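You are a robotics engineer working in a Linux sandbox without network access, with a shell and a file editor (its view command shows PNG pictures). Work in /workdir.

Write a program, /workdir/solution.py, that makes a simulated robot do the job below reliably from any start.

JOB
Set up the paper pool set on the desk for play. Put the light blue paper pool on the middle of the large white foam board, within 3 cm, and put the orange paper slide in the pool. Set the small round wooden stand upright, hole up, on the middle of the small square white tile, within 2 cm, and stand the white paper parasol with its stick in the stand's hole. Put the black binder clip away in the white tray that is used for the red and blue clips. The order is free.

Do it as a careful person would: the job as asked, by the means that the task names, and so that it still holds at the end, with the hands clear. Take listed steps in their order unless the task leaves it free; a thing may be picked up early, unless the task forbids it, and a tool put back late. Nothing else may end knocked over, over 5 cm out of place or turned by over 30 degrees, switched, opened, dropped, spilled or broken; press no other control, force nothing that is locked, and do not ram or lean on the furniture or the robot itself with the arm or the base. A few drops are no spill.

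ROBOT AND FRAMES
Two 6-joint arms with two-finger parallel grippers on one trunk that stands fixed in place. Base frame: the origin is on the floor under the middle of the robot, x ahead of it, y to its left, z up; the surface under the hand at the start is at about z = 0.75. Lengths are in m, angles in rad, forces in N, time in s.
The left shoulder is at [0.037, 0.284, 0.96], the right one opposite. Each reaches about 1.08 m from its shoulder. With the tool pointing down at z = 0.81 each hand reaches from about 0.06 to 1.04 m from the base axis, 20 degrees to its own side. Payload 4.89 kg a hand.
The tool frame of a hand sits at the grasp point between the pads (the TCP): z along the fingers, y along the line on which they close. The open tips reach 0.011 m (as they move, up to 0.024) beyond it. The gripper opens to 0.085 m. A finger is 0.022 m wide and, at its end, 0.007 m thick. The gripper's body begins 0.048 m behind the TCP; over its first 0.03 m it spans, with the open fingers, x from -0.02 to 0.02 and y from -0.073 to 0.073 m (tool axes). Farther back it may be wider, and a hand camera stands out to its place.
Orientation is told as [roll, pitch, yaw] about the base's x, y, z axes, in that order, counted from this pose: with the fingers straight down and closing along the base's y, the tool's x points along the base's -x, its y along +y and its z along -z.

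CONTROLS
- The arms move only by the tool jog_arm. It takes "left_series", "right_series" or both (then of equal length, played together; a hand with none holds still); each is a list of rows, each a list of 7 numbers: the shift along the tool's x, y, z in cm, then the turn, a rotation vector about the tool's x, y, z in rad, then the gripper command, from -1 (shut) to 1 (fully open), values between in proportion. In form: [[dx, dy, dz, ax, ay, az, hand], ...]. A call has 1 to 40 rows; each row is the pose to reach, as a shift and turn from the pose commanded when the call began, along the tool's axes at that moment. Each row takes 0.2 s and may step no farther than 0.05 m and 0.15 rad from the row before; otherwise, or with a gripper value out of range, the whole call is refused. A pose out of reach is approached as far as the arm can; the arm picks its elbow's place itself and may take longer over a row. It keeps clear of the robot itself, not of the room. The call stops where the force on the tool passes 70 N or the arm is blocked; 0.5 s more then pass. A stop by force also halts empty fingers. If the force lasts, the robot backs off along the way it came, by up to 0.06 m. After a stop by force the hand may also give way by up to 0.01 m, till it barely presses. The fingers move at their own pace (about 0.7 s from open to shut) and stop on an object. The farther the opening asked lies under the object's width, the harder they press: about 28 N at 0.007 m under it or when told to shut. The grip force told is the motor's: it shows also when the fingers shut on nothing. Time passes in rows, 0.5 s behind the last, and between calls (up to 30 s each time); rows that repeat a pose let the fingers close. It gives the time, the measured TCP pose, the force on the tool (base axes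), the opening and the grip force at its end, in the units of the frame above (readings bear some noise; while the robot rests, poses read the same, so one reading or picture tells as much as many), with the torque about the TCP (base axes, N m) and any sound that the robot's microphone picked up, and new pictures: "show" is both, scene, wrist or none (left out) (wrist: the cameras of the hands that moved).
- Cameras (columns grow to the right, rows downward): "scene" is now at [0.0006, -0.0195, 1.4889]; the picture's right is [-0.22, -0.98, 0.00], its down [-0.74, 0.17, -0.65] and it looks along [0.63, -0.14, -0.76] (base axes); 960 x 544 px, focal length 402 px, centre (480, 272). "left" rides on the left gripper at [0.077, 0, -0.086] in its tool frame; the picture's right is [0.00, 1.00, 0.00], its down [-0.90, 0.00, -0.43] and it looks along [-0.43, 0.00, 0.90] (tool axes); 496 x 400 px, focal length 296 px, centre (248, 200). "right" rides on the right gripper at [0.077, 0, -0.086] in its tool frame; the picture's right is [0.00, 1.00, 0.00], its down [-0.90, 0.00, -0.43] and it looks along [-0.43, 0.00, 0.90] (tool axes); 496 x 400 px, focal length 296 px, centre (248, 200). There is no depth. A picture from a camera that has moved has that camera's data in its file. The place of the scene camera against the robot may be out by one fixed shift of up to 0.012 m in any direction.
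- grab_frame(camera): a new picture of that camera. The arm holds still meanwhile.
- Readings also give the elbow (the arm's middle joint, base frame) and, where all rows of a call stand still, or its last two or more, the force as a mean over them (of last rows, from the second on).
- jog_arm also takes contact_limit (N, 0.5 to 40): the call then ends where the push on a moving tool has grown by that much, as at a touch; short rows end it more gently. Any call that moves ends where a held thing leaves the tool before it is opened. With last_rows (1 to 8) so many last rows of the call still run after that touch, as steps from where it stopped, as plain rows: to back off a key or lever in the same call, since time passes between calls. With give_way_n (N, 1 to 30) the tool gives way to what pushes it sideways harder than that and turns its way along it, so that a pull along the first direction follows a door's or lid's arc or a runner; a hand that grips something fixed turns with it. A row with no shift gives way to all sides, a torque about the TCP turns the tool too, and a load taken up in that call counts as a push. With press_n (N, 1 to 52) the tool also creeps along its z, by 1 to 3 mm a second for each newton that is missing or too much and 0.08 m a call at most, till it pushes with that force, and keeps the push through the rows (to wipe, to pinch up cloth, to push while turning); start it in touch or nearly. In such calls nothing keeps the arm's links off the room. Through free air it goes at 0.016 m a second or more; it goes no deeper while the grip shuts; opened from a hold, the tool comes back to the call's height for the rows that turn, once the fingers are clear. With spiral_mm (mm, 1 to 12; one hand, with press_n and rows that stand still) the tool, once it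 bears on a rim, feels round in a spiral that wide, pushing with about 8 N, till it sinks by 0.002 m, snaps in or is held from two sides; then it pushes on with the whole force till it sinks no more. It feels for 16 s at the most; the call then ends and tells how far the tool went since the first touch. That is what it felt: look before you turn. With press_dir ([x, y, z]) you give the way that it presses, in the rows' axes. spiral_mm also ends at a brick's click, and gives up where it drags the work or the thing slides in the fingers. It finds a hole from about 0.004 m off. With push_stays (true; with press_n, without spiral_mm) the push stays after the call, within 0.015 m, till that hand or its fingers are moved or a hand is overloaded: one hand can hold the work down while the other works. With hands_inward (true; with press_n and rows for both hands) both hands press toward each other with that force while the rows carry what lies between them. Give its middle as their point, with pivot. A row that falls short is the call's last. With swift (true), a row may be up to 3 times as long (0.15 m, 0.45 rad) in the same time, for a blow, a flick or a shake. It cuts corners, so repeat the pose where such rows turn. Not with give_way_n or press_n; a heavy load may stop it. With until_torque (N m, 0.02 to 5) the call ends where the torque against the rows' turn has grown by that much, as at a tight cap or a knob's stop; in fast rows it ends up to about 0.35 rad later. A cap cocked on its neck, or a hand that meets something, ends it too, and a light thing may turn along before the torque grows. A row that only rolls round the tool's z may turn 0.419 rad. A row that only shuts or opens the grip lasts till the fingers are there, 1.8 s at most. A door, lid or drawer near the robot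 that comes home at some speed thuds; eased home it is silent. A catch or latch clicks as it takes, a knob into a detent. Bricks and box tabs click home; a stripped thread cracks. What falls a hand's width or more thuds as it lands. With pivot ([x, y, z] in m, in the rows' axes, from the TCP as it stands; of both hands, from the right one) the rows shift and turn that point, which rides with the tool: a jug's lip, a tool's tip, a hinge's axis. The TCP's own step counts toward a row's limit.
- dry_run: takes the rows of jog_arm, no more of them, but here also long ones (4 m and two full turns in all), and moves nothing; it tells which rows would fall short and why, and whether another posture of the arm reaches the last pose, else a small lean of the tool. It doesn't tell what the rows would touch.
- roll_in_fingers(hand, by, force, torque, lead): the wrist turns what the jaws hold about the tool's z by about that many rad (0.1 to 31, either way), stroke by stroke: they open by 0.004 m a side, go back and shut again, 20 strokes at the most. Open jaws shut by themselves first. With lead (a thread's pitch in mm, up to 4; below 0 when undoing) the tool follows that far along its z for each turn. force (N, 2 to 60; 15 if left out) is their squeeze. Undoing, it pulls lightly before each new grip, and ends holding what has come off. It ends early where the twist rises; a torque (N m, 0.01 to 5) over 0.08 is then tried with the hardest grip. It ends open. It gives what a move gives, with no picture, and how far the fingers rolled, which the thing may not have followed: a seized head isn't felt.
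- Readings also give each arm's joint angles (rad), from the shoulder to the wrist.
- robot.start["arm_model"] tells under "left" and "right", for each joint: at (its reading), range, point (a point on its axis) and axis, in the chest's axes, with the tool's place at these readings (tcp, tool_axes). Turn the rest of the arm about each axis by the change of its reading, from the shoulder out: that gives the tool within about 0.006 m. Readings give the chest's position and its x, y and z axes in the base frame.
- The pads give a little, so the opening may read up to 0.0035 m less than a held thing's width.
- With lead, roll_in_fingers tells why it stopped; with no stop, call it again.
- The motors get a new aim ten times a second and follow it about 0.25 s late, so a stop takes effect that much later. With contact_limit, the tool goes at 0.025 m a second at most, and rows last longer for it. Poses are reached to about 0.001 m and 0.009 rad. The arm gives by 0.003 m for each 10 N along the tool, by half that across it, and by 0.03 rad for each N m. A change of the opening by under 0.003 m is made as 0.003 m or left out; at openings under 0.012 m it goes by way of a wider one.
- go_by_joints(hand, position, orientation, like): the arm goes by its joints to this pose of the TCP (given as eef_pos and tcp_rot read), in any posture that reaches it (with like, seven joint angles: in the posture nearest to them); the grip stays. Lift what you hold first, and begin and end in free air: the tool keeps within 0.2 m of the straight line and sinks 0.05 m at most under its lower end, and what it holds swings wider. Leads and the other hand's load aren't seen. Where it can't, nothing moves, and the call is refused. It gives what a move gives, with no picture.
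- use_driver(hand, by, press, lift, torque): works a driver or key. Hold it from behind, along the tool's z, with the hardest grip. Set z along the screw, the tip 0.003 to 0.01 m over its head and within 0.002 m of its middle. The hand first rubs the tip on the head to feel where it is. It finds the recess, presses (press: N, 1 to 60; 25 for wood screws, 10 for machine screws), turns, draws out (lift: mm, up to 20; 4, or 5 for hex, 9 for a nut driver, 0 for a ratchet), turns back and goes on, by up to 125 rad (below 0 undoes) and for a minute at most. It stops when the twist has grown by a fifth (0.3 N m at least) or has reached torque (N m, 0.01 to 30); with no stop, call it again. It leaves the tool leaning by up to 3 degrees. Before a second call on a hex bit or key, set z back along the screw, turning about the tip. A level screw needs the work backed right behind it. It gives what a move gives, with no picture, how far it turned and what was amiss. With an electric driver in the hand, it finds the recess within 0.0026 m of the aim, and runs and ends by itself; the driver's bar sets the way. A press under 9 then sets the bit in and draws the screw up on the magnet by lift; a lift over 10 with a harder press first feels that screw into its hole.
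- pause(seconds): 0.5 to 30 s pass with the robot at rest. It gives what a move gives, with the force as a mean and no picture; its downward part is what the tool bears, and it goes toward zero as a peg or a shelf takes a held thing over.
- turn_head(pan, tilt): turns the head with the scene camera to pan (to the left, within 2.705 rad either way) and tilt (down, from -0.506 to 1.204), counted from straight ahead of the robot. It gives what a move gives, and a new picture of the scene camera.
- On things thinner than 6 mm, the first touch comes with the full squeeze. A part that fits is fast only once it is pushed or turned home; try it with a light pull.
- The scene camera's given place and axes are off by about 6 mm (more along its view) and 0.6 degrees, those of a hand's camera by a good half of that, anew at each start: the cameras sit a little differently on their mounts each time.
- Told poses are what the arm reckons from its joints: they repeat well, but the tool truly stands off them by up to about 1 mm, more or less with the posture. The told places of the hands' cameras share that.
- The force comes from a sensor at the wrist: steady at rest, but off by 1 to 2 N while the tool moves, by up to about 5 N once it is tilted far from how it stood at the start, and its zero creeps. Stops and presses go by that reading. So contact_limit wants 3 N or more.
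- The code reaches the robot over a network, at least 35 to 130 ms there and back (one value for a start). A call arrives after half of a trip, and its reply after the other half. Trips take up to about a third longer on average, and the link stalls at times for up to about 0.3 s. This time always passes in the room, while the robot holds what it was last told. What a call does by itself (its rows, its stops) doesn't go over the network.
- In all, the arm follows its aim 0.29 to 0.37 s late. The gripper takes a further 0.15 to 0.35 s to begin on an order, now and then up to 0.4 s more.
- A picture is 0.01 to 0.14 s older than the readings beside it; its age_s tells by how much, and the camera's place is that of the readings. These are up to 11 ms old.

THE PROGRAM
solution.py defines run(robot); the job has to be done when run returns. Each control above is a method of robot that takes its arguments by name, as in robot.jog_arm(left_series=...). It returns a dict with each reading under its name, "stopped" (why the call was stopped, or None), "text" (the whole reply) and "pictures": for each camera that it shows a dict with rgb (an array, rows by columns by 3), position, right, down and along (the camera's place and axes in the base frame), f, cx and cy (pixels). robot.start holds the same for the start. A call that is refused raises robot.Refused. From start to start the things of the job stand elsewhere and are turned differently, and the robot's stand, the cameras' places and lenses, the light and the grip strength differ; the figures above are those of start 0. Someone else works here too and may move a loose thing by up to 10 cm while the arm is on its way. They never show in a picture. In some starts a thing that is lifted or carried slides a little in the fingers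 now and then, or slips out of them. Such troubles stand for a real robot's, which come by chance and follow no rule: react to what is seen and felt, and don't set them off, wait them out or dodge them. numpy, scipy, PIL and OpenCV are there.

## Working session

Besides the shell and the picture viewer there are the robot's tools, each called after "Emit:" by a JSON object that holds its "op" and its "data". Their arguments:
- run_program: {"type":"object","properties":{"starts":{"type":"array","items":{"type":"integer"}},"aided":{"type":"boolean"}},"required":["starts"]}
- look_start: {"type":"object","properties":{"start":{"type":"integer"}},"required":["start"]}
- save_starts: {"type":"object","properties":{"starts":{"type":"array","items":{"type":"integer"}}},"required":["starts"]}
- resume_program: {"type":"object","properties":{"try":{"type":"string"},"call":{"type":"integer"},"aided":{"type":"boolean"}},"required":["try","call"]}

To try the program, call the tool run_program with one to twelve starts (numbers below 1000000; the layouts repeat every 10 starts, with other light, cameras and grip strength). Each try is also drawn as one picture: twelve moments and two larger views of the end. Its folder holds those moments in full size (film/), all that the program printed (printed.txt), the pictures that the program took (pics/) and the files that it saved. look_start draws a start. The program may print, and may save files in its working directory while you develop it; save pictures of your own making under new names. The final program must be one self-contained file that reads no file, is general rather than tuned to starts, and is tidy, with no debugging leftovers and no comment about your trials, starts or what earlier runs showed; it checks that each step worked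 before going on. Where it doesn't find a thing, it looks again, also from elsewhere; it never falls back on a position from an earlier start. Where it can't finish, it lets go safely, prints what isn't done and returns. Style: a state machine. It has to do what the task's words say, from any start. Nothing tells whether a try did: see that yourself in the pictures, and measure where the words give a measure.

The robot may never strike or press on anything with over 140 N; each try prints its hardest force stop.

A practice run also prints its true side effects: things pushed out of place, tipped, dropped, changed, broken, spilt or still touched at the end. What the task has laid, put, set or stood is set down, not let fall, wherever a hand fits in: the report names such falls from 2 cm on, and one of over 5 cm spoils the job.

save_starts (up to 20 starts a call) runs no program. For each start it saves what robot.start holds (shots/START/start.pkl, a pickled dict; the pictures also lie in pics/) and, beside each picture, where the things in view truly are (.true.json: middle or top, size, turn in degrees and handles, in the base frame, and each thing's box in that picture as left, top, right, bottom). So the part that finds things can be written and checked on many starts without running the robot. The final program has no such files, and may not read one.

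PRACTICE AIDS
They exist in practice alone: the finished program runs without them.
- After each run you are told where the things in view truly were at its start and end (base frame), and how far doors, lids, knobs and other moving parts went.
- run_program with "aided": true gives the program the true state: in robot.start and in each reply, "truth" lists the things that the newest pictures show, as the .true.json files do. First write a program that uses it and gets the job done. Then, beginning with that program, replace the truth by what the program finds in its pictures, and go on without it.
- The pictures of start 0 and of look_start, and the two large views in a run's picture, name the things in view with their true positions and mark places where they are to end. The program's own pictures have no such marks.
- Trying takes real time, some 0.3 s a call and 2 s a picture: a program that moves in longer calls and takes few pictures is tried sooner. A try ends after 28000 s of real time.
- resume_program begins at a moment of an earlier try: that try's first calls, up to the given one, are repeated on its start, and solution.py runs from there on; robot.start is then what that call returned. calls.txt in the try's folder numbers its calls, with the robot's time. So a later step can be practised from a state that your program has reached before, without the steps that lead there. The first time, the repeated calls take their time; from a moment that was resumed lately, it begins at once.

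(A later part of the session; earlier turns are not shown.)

View /workdir/view/m0.png

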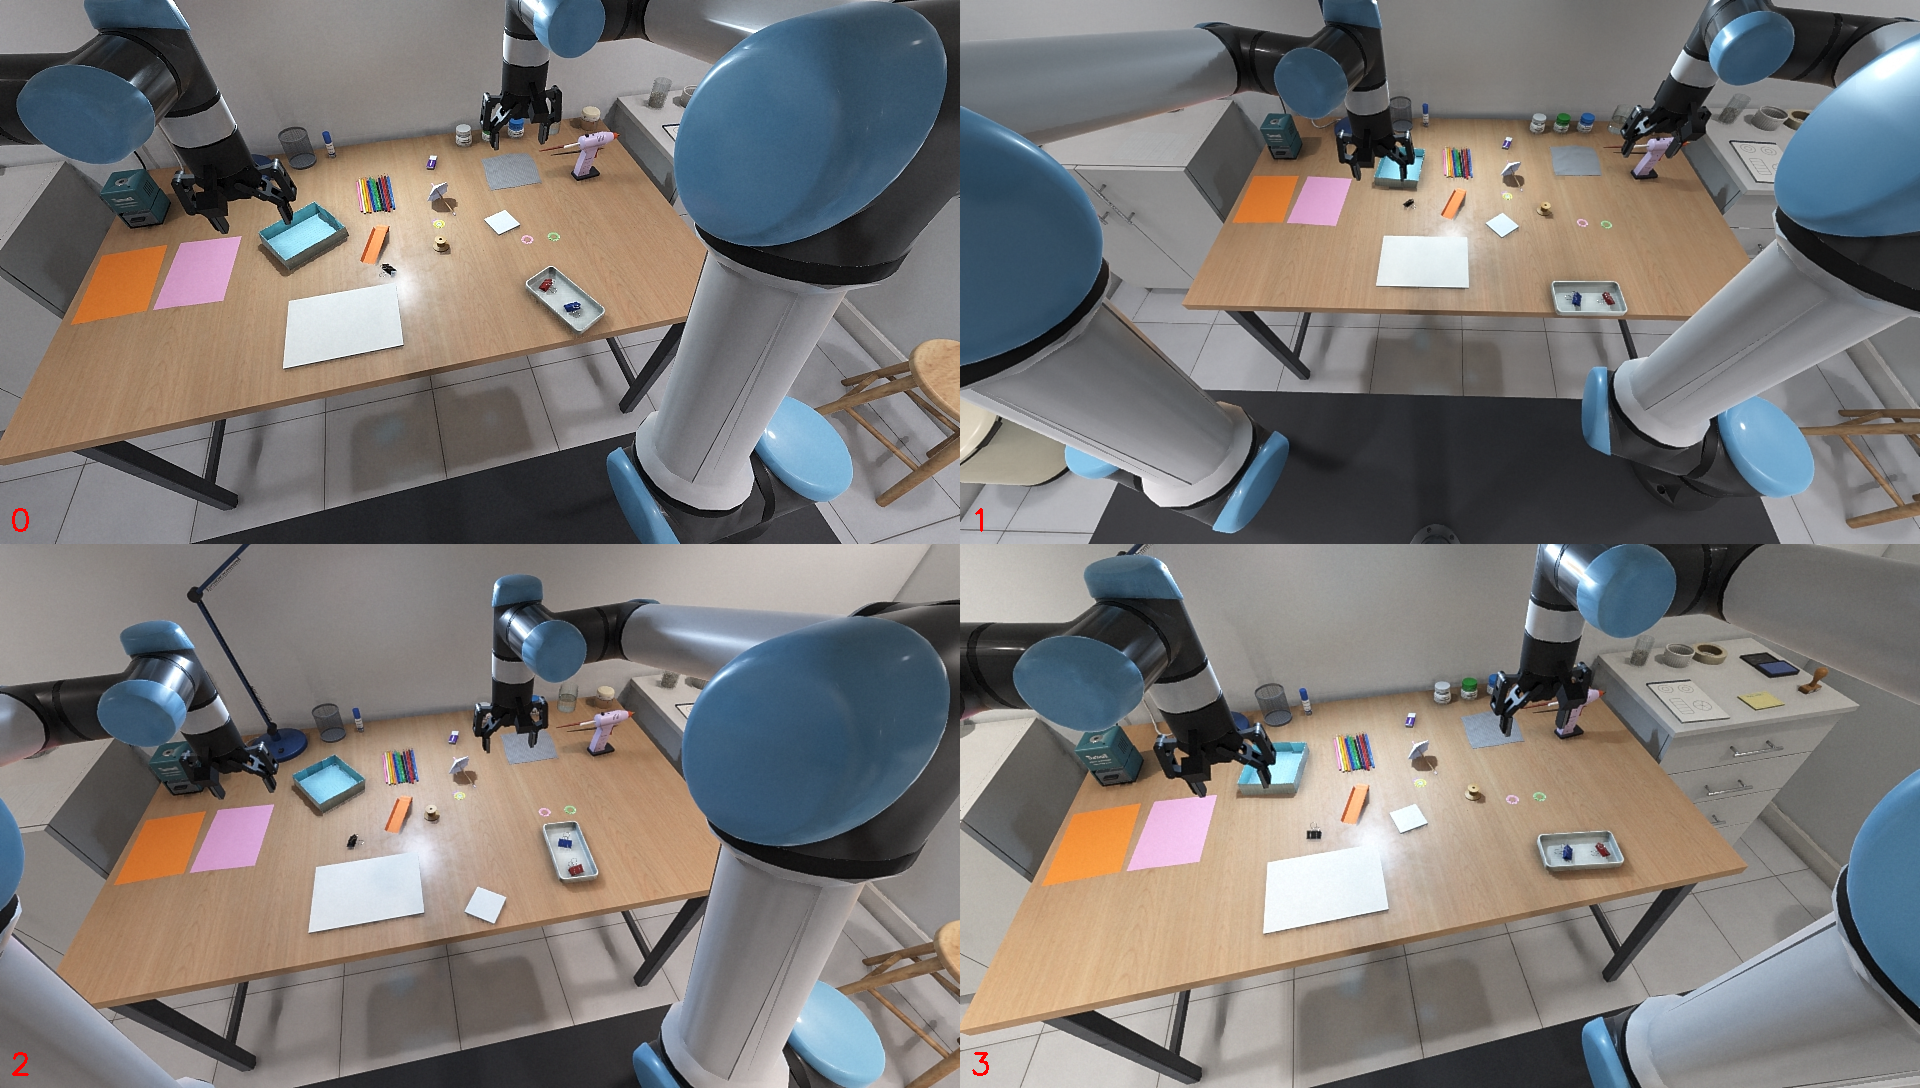

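View /workdir/view/m4.png

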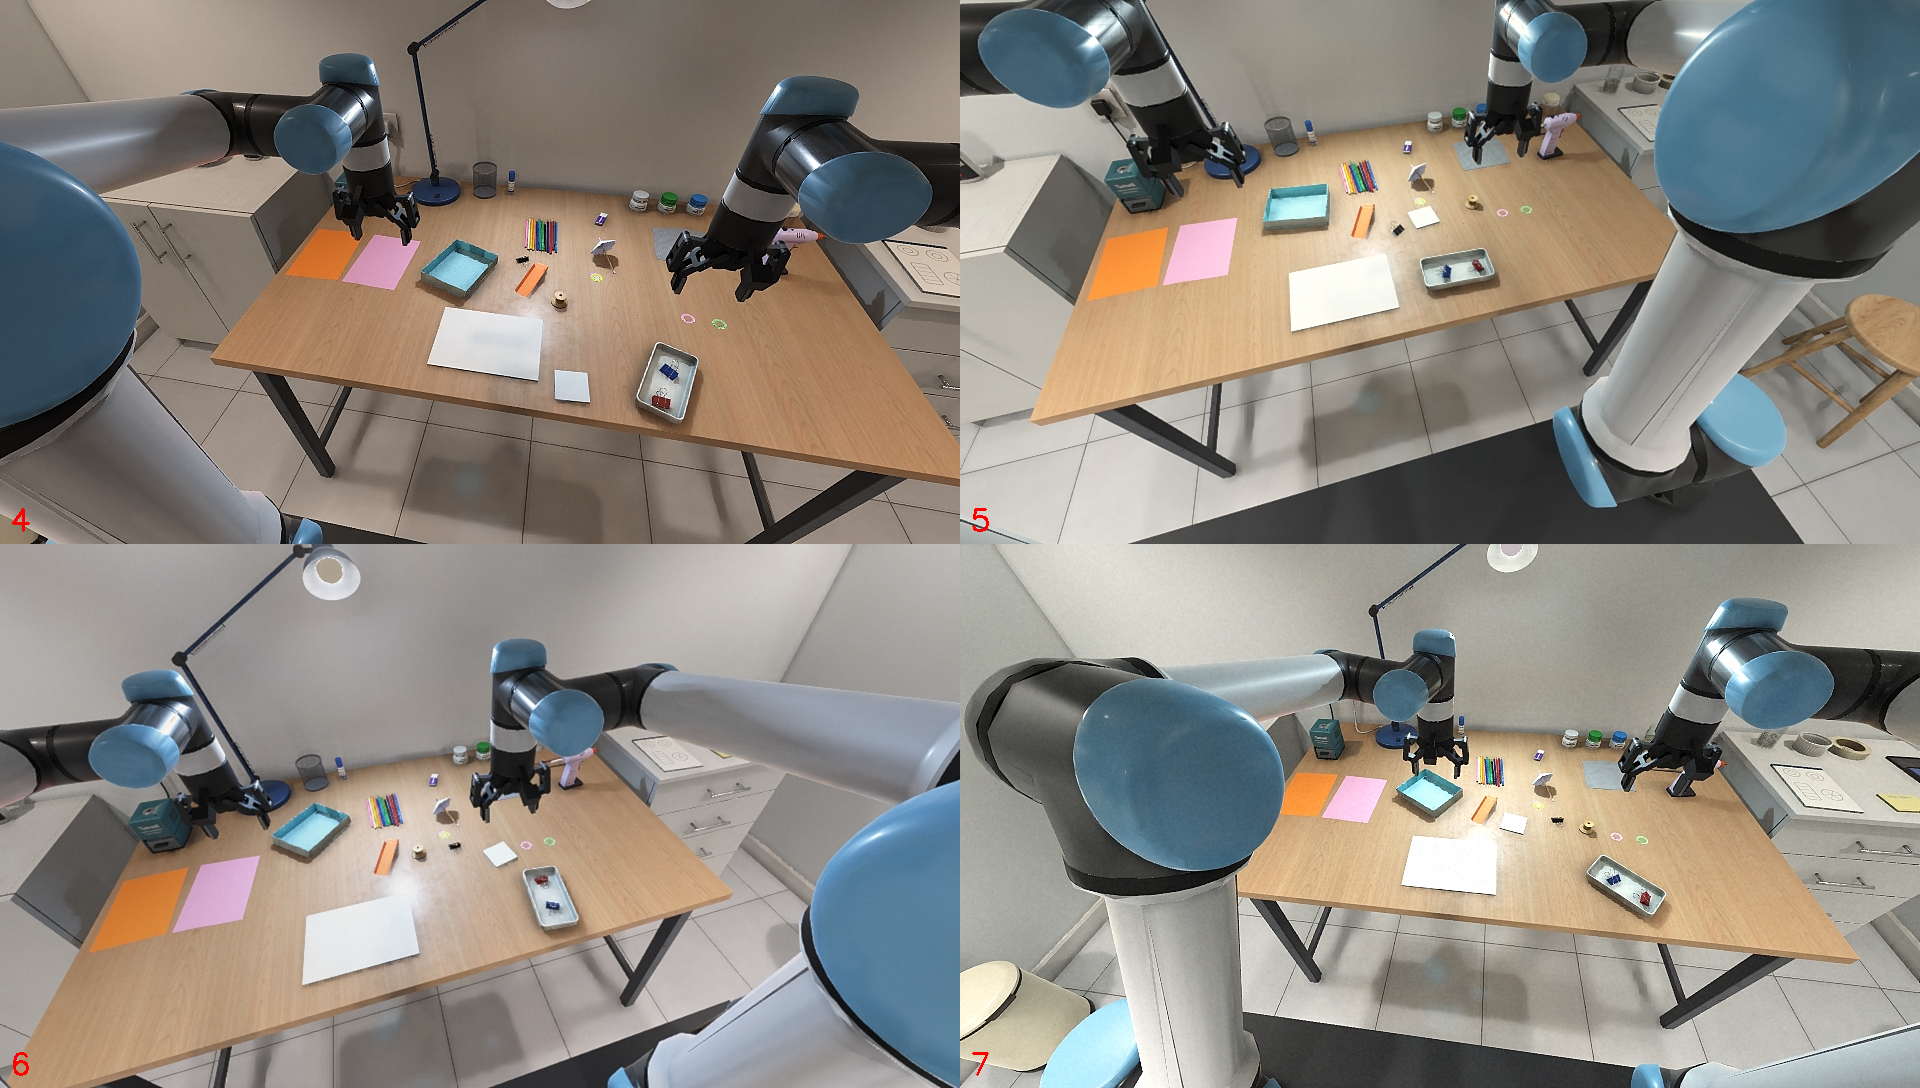

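View /workdir/view/m8.png

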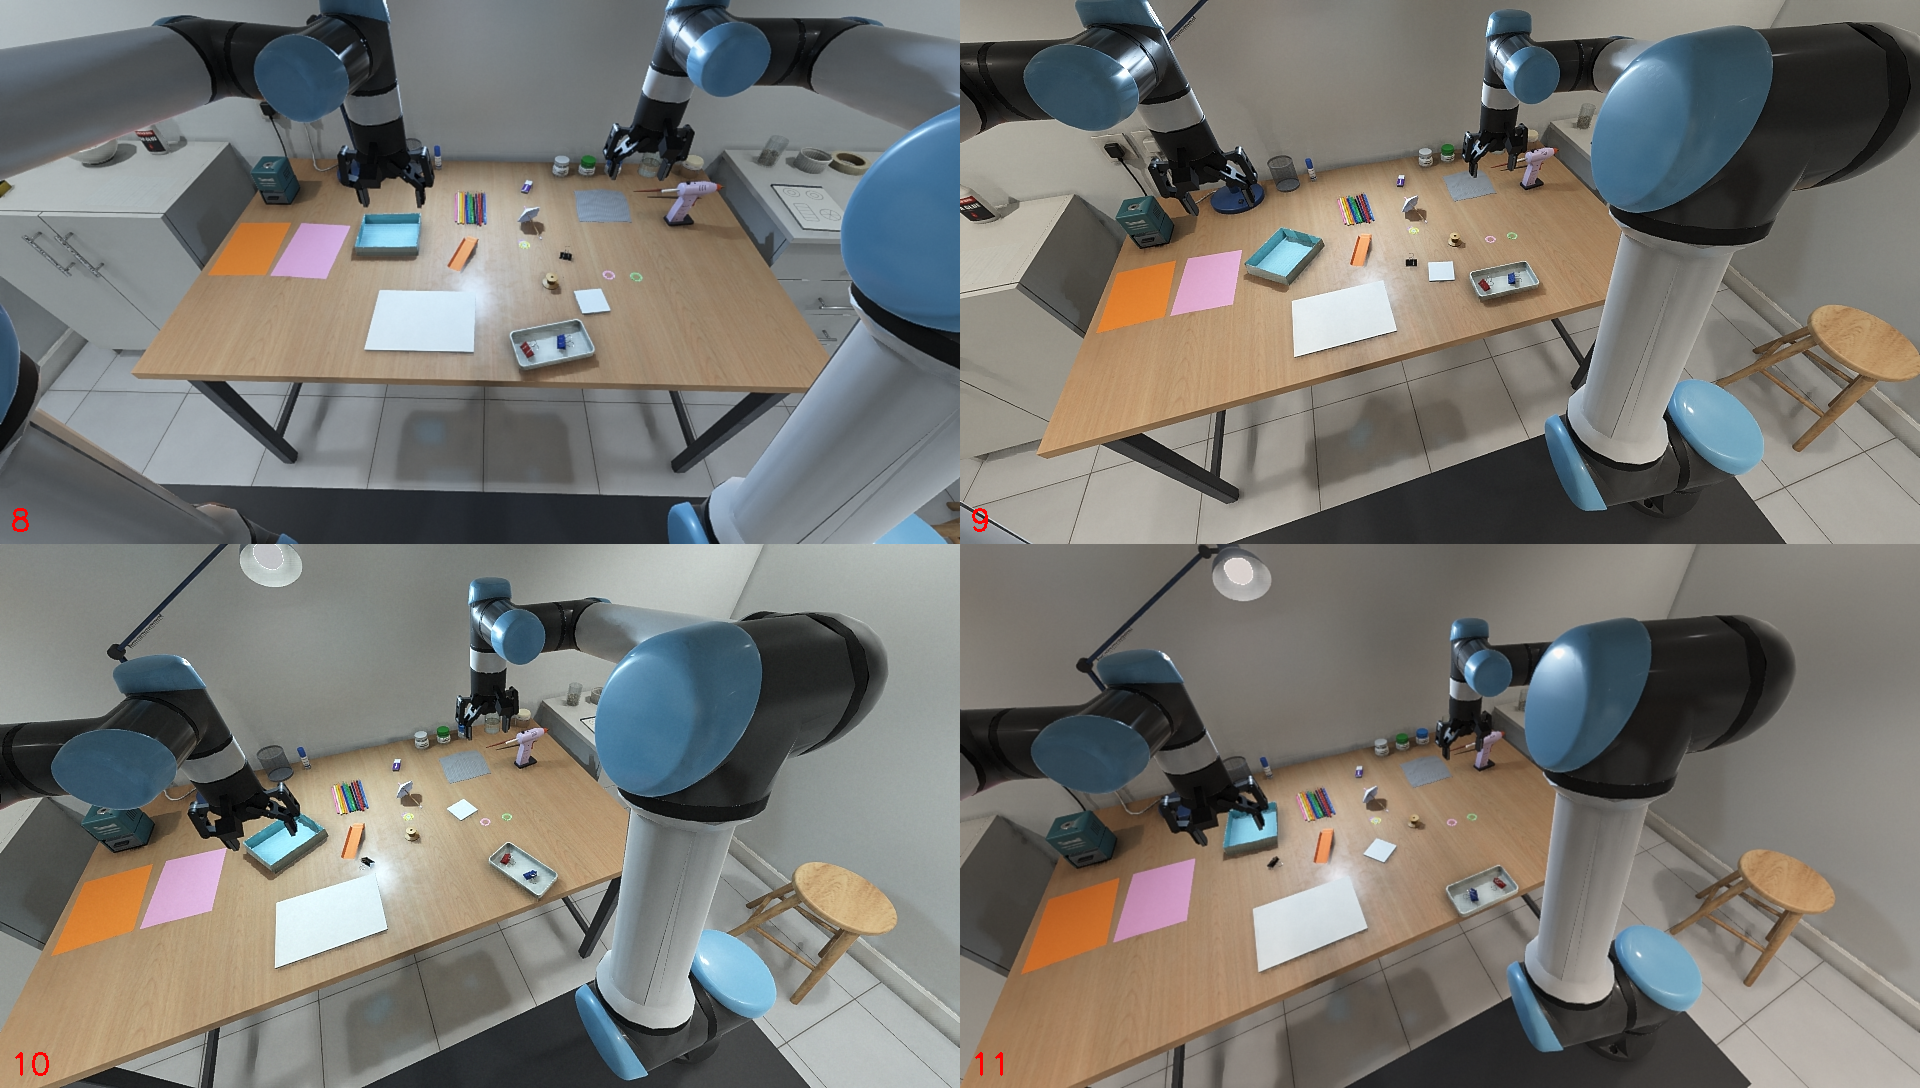

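```bash
cd /workdir; mkdir -p dev; cat > dev/base.py <<'E'
import numpy as np, cv2, pickle
from scipy.spatial.transform import Rotation as Rot
DOWN = np.diag([-1.0, 1.0, -1.0])
def rot(roll=0., pitch=0., yaw=0.):
    return Rot.from_euler('xyz', [roll, pitch, yaw]).as_matrix() @ DOWN
class Arm:
    def __init__(s, robot, side):
        s.robot, s.side, s.grip = robot, side, 1.0
        s.read(robot.start)
    def read(s, r):
        s.r = r
        s.p = np.array(r[s.side + '_eef_pos'])
        s.R = rot(*r[s.side + '_tcp_rot'])
        s.gap = r[s.side + '_finger_gap']
        s.force = np.array(r[s.side + '_ft_force'])
        return r
    def rows(s, p, R, step=0.04, turn=0.13, grip=None):
        d = s.R.T @ (np.array(p) - s.p)
        w = Rot.from_matrix(s.R.T @ R).as_rotvec()
        n = int(max(1, np.ceil(np.linalg.norm(d) / step), np.ceil(np.linalg.norm(w) / turn)))
        return [[*(100 * d * k / n), *(w * k / n), s.grip] for k in range(1, n + 1)]
    def move(s, p, R=None, step=0.04, turn=0.13, **kw):
        R = s.R if R is None else R
        while True:
            rows = s.rows(p, R, step, turn)
            r = s.read(s.robot.jog_arm(**{s.side + '_series': rows[:40]}, **kw))
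            if len(rows) <= 40 or r['stopped']: return r
    def jaws(s, gap, n=1):
        s.grip = float(np.clip(gap / 0.085 * 2 - 1, -1, 1))
        return s.read(s.robot.jog_arm(**{s.side + '_series': [[0, 0, 0, 0, 0, 0, s.grip]] * n}))
    def look(s):
        r = s.robot.grab_frame(camera=s.side)
        s.last = r
        return r['pictures'][s.side]
    def view(s, target, dist, yaw=0., pitch=0.):
        R = rot(0, pitch, yaw)
        cam = np.array(target) - dist * (R @ np.array([-0.431, 0, 0.902]))
        s.move(cam - R @ np.array([0.077, 0, -0.086]), R)
        return s.look()
def truth(r, name):
    T = r['truth']
    if isinstance(T, dict): T = T['things']
    return [t for t in T if t['name'] == name]
E
cat dev/base.py > solution.py; cat >> solution.py <<'E'
def run(robot):
    print(robot.start['truth'])
    A = Arm(robot, 'right'); L = Arm(robot, 'left')
    L.move([0.5,0.45,1.05])
    st = robot.start
    par = truth(st,'paper parasol')[0]['centre']
    sl = truth(st,'paper slide')[0]['centre']
    sd = truth(st,'wooden parasol stand')[0]['centre']
    cl = [0.661,0.042,0.758]
    po = truth(st,'paper pool')[0]['centre']
    for yaw in (0,1.2,-1.2):
        A.view(par,0.19,yaw,0); print(A.r['text'])
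    print(A.last.keys(), A.last['text'])
    A.view(sd,0.17,0,0)
    A.view(sd,0.17,0,-0.5)
    for yaw in (0,1.2,-1.2):
        A.view(sl,0.17,yaw,0)
    A.view(sl,0.17,1.2,-0.6)
    A.view(sl,0.17,-1.2,-0.3)
    for yaw in (0,1.2):
        A.view(cl,0.16,yaw,0)
    A.move([0.6,-0.3,1.05],rot())
    L.view(po,0.25,0,0)
    L.view(po,0.25,0.6,0)
    L.view(po,0.22,0.6,-0.4)
    print(L.r['text'])
E
```

```text
(no output)
```

Emit:
{"op": "run_program", "data": {"starts": [0], "aided": true}}

```text
start 0: the program ran to its end; ended at 54 s after 32 calls; force stops 0; side effects: none; picture: runs/002_start0/film.png
truly, at the start (base frame, m): binder clip middle [0.661, 0.042, 0.758], turned 125.0 degrees; clip tray middle [0.477, -0.334, 0.761], turned -154.0 degrees; paper pool middle [0.817, 0.244, 0.767], turned 122.0 degrees; foam base board top [0.53, 0.15, 0.755], turned -90.0 degrees; paper slide middle [0.756, 0.063, 0.761], its own corners [[0.7, 0.108, 0.758], [0.685, 0.073, 0.758], [0.794, 0.032, 0.75], [0.805, 0.057, 0.75]], 75% lying open; wooden parasol stand middle [0.711, -0.094, 0.763], turned 110.0 degrees; drip tile middle [0.759, -0.267, 0.753], turned -70.0 degrees; paper parasol middle [0.862, -0.126, 0.774], turned -75.0 degrees; parasol stand hole top [0.711, -0.094, 0.754], turned 110.0 degrees; foam base board middle [0.53, 0.15, 0.752], turned -90.0 degrees; paper swim ring middle [0.685, -0.315, 0.75], its own corners [[0.674, -0.304, 0.75], [0.674, -0.326, 0.75], [0.696, -0.326, 0.75], [0.696, -0.304, 0.75]], 100% lying open; red binder clip upper wire middle [0.521, -0.314, 0.77], turned to -0.0 degrees (shut 0.0, open 160.0); red binder clip jaw middle [0.528, -0.308, 0.762], turned to -0.0 degrees (shut 0.0,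 open 38.0); binder clip middle [0.526, -0.309, 0.762], turned -140.0 degrees; paper swim ring middle [0.68, -0.385, 0.75], its own corners [[0.669, -0.374, 0.75], [0.669, -0.396, 0.75], [0.691, -0.396, 0.75], [0.691, -0.375, 0.75]], 100% lying open; black binder clip upper wire middle [0.657, 0.047, 0.766], turned to -0.0 degrees (shut 0.0, open 160.0)
truly, at the end (base frame, m): binder clip middle [0.661, 0.042, 0.758], turned 125.0 degrees; clip tray middle [0.477, -0.334, 0.761], turned -154.0 degrees; paper pool middle [0.817, 0.244, 0.767], turned 122.0 degrees; foam base board top [0.53, 0.15, 0.755], turned -90.0 degrees; paper slide middle [0.756, 0.063, 0.761], its own corners [[0.7, 0.108, 0.758], [0.685, 0.073, 0.758], [0.794, 0.032, 0.75], [0.805, 0.057, 0.75]], 75% lying open; wooden parasol stand middle [0.711, -0.094, 0.763], turned 110.0 degrees; drip tile middle [0.759, -0.267, 0.753], turned -70.0 degrees; paper parasol middle [0.862, -0.126, 0.774], turned -75.0 degrees; parasol stand hole top [0.711, -0.094, 0.754], turned 110.0 degrees; black binder clip jaw middle [0.662, 0.04, 0.758], turned to -0.0 degrees (shut 0.0, open 38.0); coloured pencil middle [0.961, 0.101, 0.753], turned 3.0 degrees; coloured pencil middle [0.962, 0.093, 0.753], turned 3.0 degrees; coloured pencil middle [0.963, 0.086, 0.753], turned 3.0 degrees; coloured pencil middle [0.962, 0.078, 0.753], turned 3.0 degrees; coloured pencil middle [0.958, 0.068, 0.753], turned 5.0 degrees; coloured pencil middle [0.965, 0.061, 0.753], turned 5.0 degrees
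truly, parts that move: red binder clip upper wire turns from 0 (shut) to 160 (open) degrees: -0 at the start, -0 to -0 on the way, -0 at the end; red binder clip jaw turns from 0 (shut) to 38 (open) degrees: -0 at the start, -0 to -0 on the way, -0 at the end; black binder clip upper wire turns from 0 (shut) to 160 (open) degrees: -0 at the start, -0 to -0 on the way, -0 at the end; blue binder clip jaw turns from 0 (shut) to 38 (open) degrees: -0 at the start, -0 to -0 on the way, -0 at the end; black binder clip jaw turns from 0 (shut) to 38 (open) degrees: -0 at the start, -0 to -0 on the way, -0 at the end; black binder clip lower wire turns from 0 (shut) to 160 (open) degrees: -0 at the start, -0 to -0 on the way, -0 at the end
 [-0.222, 0.869]
clock: 7.5
left_eef_pos: [0.4997, 0.45, 1.0498]
left_tcp_rot: [0.0, 0.0, 0.0]
left_ft_force: [0.0, -0.4, -0.4]
left_wrist_torque: [0.07, -0.01, 0.01]
left_finger_gap: 0.0851
left_grip_force: 0.0
left_joint angles: [-0.377, -0.147, 0.0, 1.946, 1.799, 1.571, -0.377]
left_elbow: [0.0049, 0.391, 1.3799]
right_eef_pos: [0.8601, -0.1311, 0.8594]
right_tcp_rot: [0.002, 0.0, 1.197]
right_ft_force: [-0.8, 0.3, 0.4]
right_wrist_torque: [-0.03, -0.12, -0.01]
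right_finger_gap: 0.0851
right_grip_force: 0.0
right_joint angles: [0.188, 1.002, 0.0, 0.792, 1.794, 1.569, -1.011]
right_elbow: [0.4098, -0.3459, 1.1889]
right joints allow a turn about the tool's z of: [4.014, -1.92]
chest position: [-0.0, -0.0, 0.9601]
chest axes: [[1.0, 0.0, 0.0], [0.0, 1.0, 0.0], [0.0, 0.0, 1.0]]
head pan, tilt: [-0.222, 0.869]
clock: 12.1
left_eef_pos: [0.4997, 0.45, 1.0498]
left_tcp_rot: [0.0, 0.0, 0.0]
left_ft_force: [0.0, -0.5, -0.4]
left_wrist_torque: [0.08, 0.0, 0.02]
left_finger_gap: 0.0851
left_grip_force: 0.1
left_joint angles: [-0.377, -0.147, 0.0, 1.946, 1.799, 1.571, -0.377]
left_elbow: [0.0049, 0.391, 1.3799]
right_eef_pos: [0.8601, -0.1217, 0.8591]
right_tcp_rot: [-0.002, 0.0, -1.199]
right_ft_force: [-0.4, -0.4, 0.4]
right_wrist_torque: [0.04, -0.06, 0.0]
right_finger_gap: 0.0851
right_grip_force: 0.0
right_joint angles: [0.199, 1.014, 0.0, 0.771, 1.784, 1.571, 1.398]
right_elbow: [0.412, -0.342, 1.1851]
right joints allow a turn about the tool's z of: [1.571, -4.363]
chest position: [-0.0, -0.0, 0.9601]
chest axes: [[1.0, 0.0, 0.0], [0.0, 1.0, 0.0], [0.0, 0.0, 1.0]]
head pan, tilt: [-0.222, 0.869]
dict_keys(['stopped', 'text', 'taken', 'truth', 'pictures']) taken
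clock: 53.8
left_eef_pos: [0.7669, 0.2098, 0.8631]
left_tcp_rot: [0.0, -0.398, 0.601]
left_ft_force: [-1.4, -0.8, 0.1]
left_wrist_torque: [0.1, -0.2, -0.01]
left_finger_gap: 0.0851
left_grip_force: 0.0
left_joint angles: [0.199, 0.661, 0.0, 1.56, 2.506, 1.852, 0.757]
left_elbow: [0.3151, 0.362, 1.295]
right_eef_pos: [0.5989, -0.3004, 1.048]
right_tcp_rot: [0.005, -0.003, -0.002]
right_ft_force: [-0.1, -0.4, 0.4]
right_wrist_torque: [0.06, -0.02, -0.02]
right_finger_gap: 0.0851
right_grip_force: 0.1
right_joint angles: [-0.03, 0.126, 0.0, 1.681, 1.812, 1.566, -0.028]
right_elbow: [0.1141, -0.415, 1.3822]
left joints allow a turn about the tool's z of: [3.665, -2.269]
chest position: [-0.0001, -0.0, 0.9601]
chest axes: [[1.0, 0.0, 0.0], [0.0, 1.0, 0.0], [0.0, 0.0, 1.0]]
head pan, tilt: [-0.222, 0.869]
```

```bash
cd /workdir; ls runs runs/002_start0 runs/002_start0/pics; cat runs/002_start0/calls.txt | cut -c1-200; head -c 1500 runs/002_start0/printed.txt
```

```text
runs:
002_start0

runs/002_start0:
calls.txt
film
film.png
pics
printed.txt
solution.py

runs/002_start0/pics:
000_left.json
000_left.png
000_right.json
000_right.png
000_scene.json
000_scene.png
003_right.json
003_right.png
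006_right.json
006_right.png
008_right.json
008_right.png
011_right.json
011_right.png
013_right.json
013_right.png
015_right.json
015_right.png
018_right.json
018_right.png
021_right.json
021_right.png
023_right.json
023_right.png
026_right.json
026_right.png
028_right.json
028_right.png
031_right.json
031_right.png
035_left.json
035_left.png
037_left.json
037_left.png
039_left.json
039_left.png
1 2.2 s jog_arm
2 4.7 s jog_arm
3 4.8 s grab_frame
4 7.5 s jog_arm
5 7.6 s grab_frame
6 12.1 s jog_arm
7 12.2 s grab_frame
8 15.0 s jog_arm
9 15.0 s grab_frame
10 16.6 s jog_arm
11 16.6 s grab_frame
12 19.4 s jog_arm
13 19.5 s grab_frame
14 22.4 s jog_arm
15 22.4 s grab_frame
16 27.9 s jog_arm
17 28.0 s grab_frame
18 32.5 s jog_arm
19 32.6 s grab_frame
20 37.2 s jog_arm
21 37.2 s grab_frame
22 40.0 s jog_arm
23 40.0 s grab_frame
24 42.8 s jog_arm
25 42.9 s grab_frame
26 45.8 s jog_arm
27 49.5 s jog_arm
28 49.5 s grab_frame
29 52.2 s jog_arm
30 52.3 s grab_frame
31 53.8 s jog_arm
32 53.9 s grab_frame
[{'name': 'binder clip', 'centre': [0.661, 0.042, 0.758], 'size': [0.019, 0.032, 0.013], 'yaw': 125.0, 'tilt': 0, 'foot_top_z': [0.751, 0.764]}, {'name': 'clip tray', 'centre': [0.477, -0.334, 0.761], 'size': [0.17, 0.09, 0.022], 'yaw': -154.0, 'tilt': 0, 'foot_top_z': [0.75, 0.772]}, {'name': 'paper pool', 'centre': [0.817, 0.244, 0.767], 'size': [0.173, 0.143, 0.034], 'yaw': 122.0, 'tilt': 0, 'foot_top_z': [0.75, 0.784]}, {'name': 'foam base board', 'top': [0.53, 0.15, 0.755], 'size': [0.23, 0.16], 'yaw': -90.0}, {'name': 'paper slide', 'centre': [0.756, 0.063, 0.761], 'corners': [[0.811, 0.055, 0.757], [0.7, 0.108, 0.758], [0.685, 0.073, 0.758], [0.8, 0.029, 0.757]], 'top_z': 0.776, 'own_corners': [[0.7, 0.108, 0.758], [0.685, 0.073, 0.758], [0.794, 0.032, 0.75], [0.805, 0.057, 0.75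]], 'lies_open': 0.75}, {'name': 'wooden parasol stand', 'centre': [0.711, -0.094, 0.763], 'size': [0.042, 0.042, 0.026], 'yaw': 110.0, 'tilt': 0, 'foot_top_z': [0.75, 0.776]}, {'name': 'drip tile', 'centre': [0.759, -0.267, 0.753], 'size': [0.07, 0.07, 0.006], 'yaw': -70.0, 'tilt': 0, 'foot_top_z': [0.75, 0.756]}, {'name': 'paper parasol', 'centre': [0.862, -0.126, 0.774], 'size': [0.077, 0.079, 0.114], 'yaw': -75.0, 'tilt': 67, 'foot_top_z': [0.704, 0.845]}, {'name': 'parasol stand hole', 'top': [0.711, -0.094, 0.754], 'size': [0.008, 0.008], 'yaw': 110.0}, {'name': 'foam base board', 'centre': [0.53, 0.15, 0.752], 'size': [0.24, 0.17, 0.005], 'yaw': -90.0, 'tilt': 0, 'foot_top_z': [0.75, 0.75
```

```bash
cd /workdir; cat > dev/mont.py <<'E'
import sys, cv2, numpy as np
out, cols, sc = sys.argv[1], int(sys.argv[2]), float(sys.argv[3])
ims=[]
for f in sys.argv[4:]:
    im=cv2.imread(f); 
    if ims: im=cv2.resize(im,(ims[0].shape[1],ims[0].shape[0]),interpolation=cv2.INTER_CUBIC if sc>1 else cv2.INTER_AREA)
    else: im=cv2.resize(im,None,fx=sc,fy=sc,interpolation=cv2.INTER_CUBIC if sc>1 else cv2.INTER_AREA)
    p=f.split('/'); cv2.putText(im,(p[1]+' ' if len(p)>2 else '')+p[-1][:-4],(4,14),0,0.45,(0,255,0),1)
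    ims.append(im)
while len(ims)%cols: ims.append(np.zeros_like(ims[0]))
cv2.imwrite(out,np.vstack([np.hstack(ims[i:i+cols]) for i in range(0,len(ims),cols)]))
E
P=runs/002_start0/pics; python3 dev/mont.py view/a.png 3 1.3 $P/00[368]_right.png $P/01[13]_right.png $P/028_right.png;  python3 dev/mont.py view/b.png 3 1.3 $P/01[58]_right.png $P/02[136]_right.png $P/031_right.png; python3 dev/mont.py view/c.png 3 1.2 $P/03[579]_left.png
```

```text
(no output)
```

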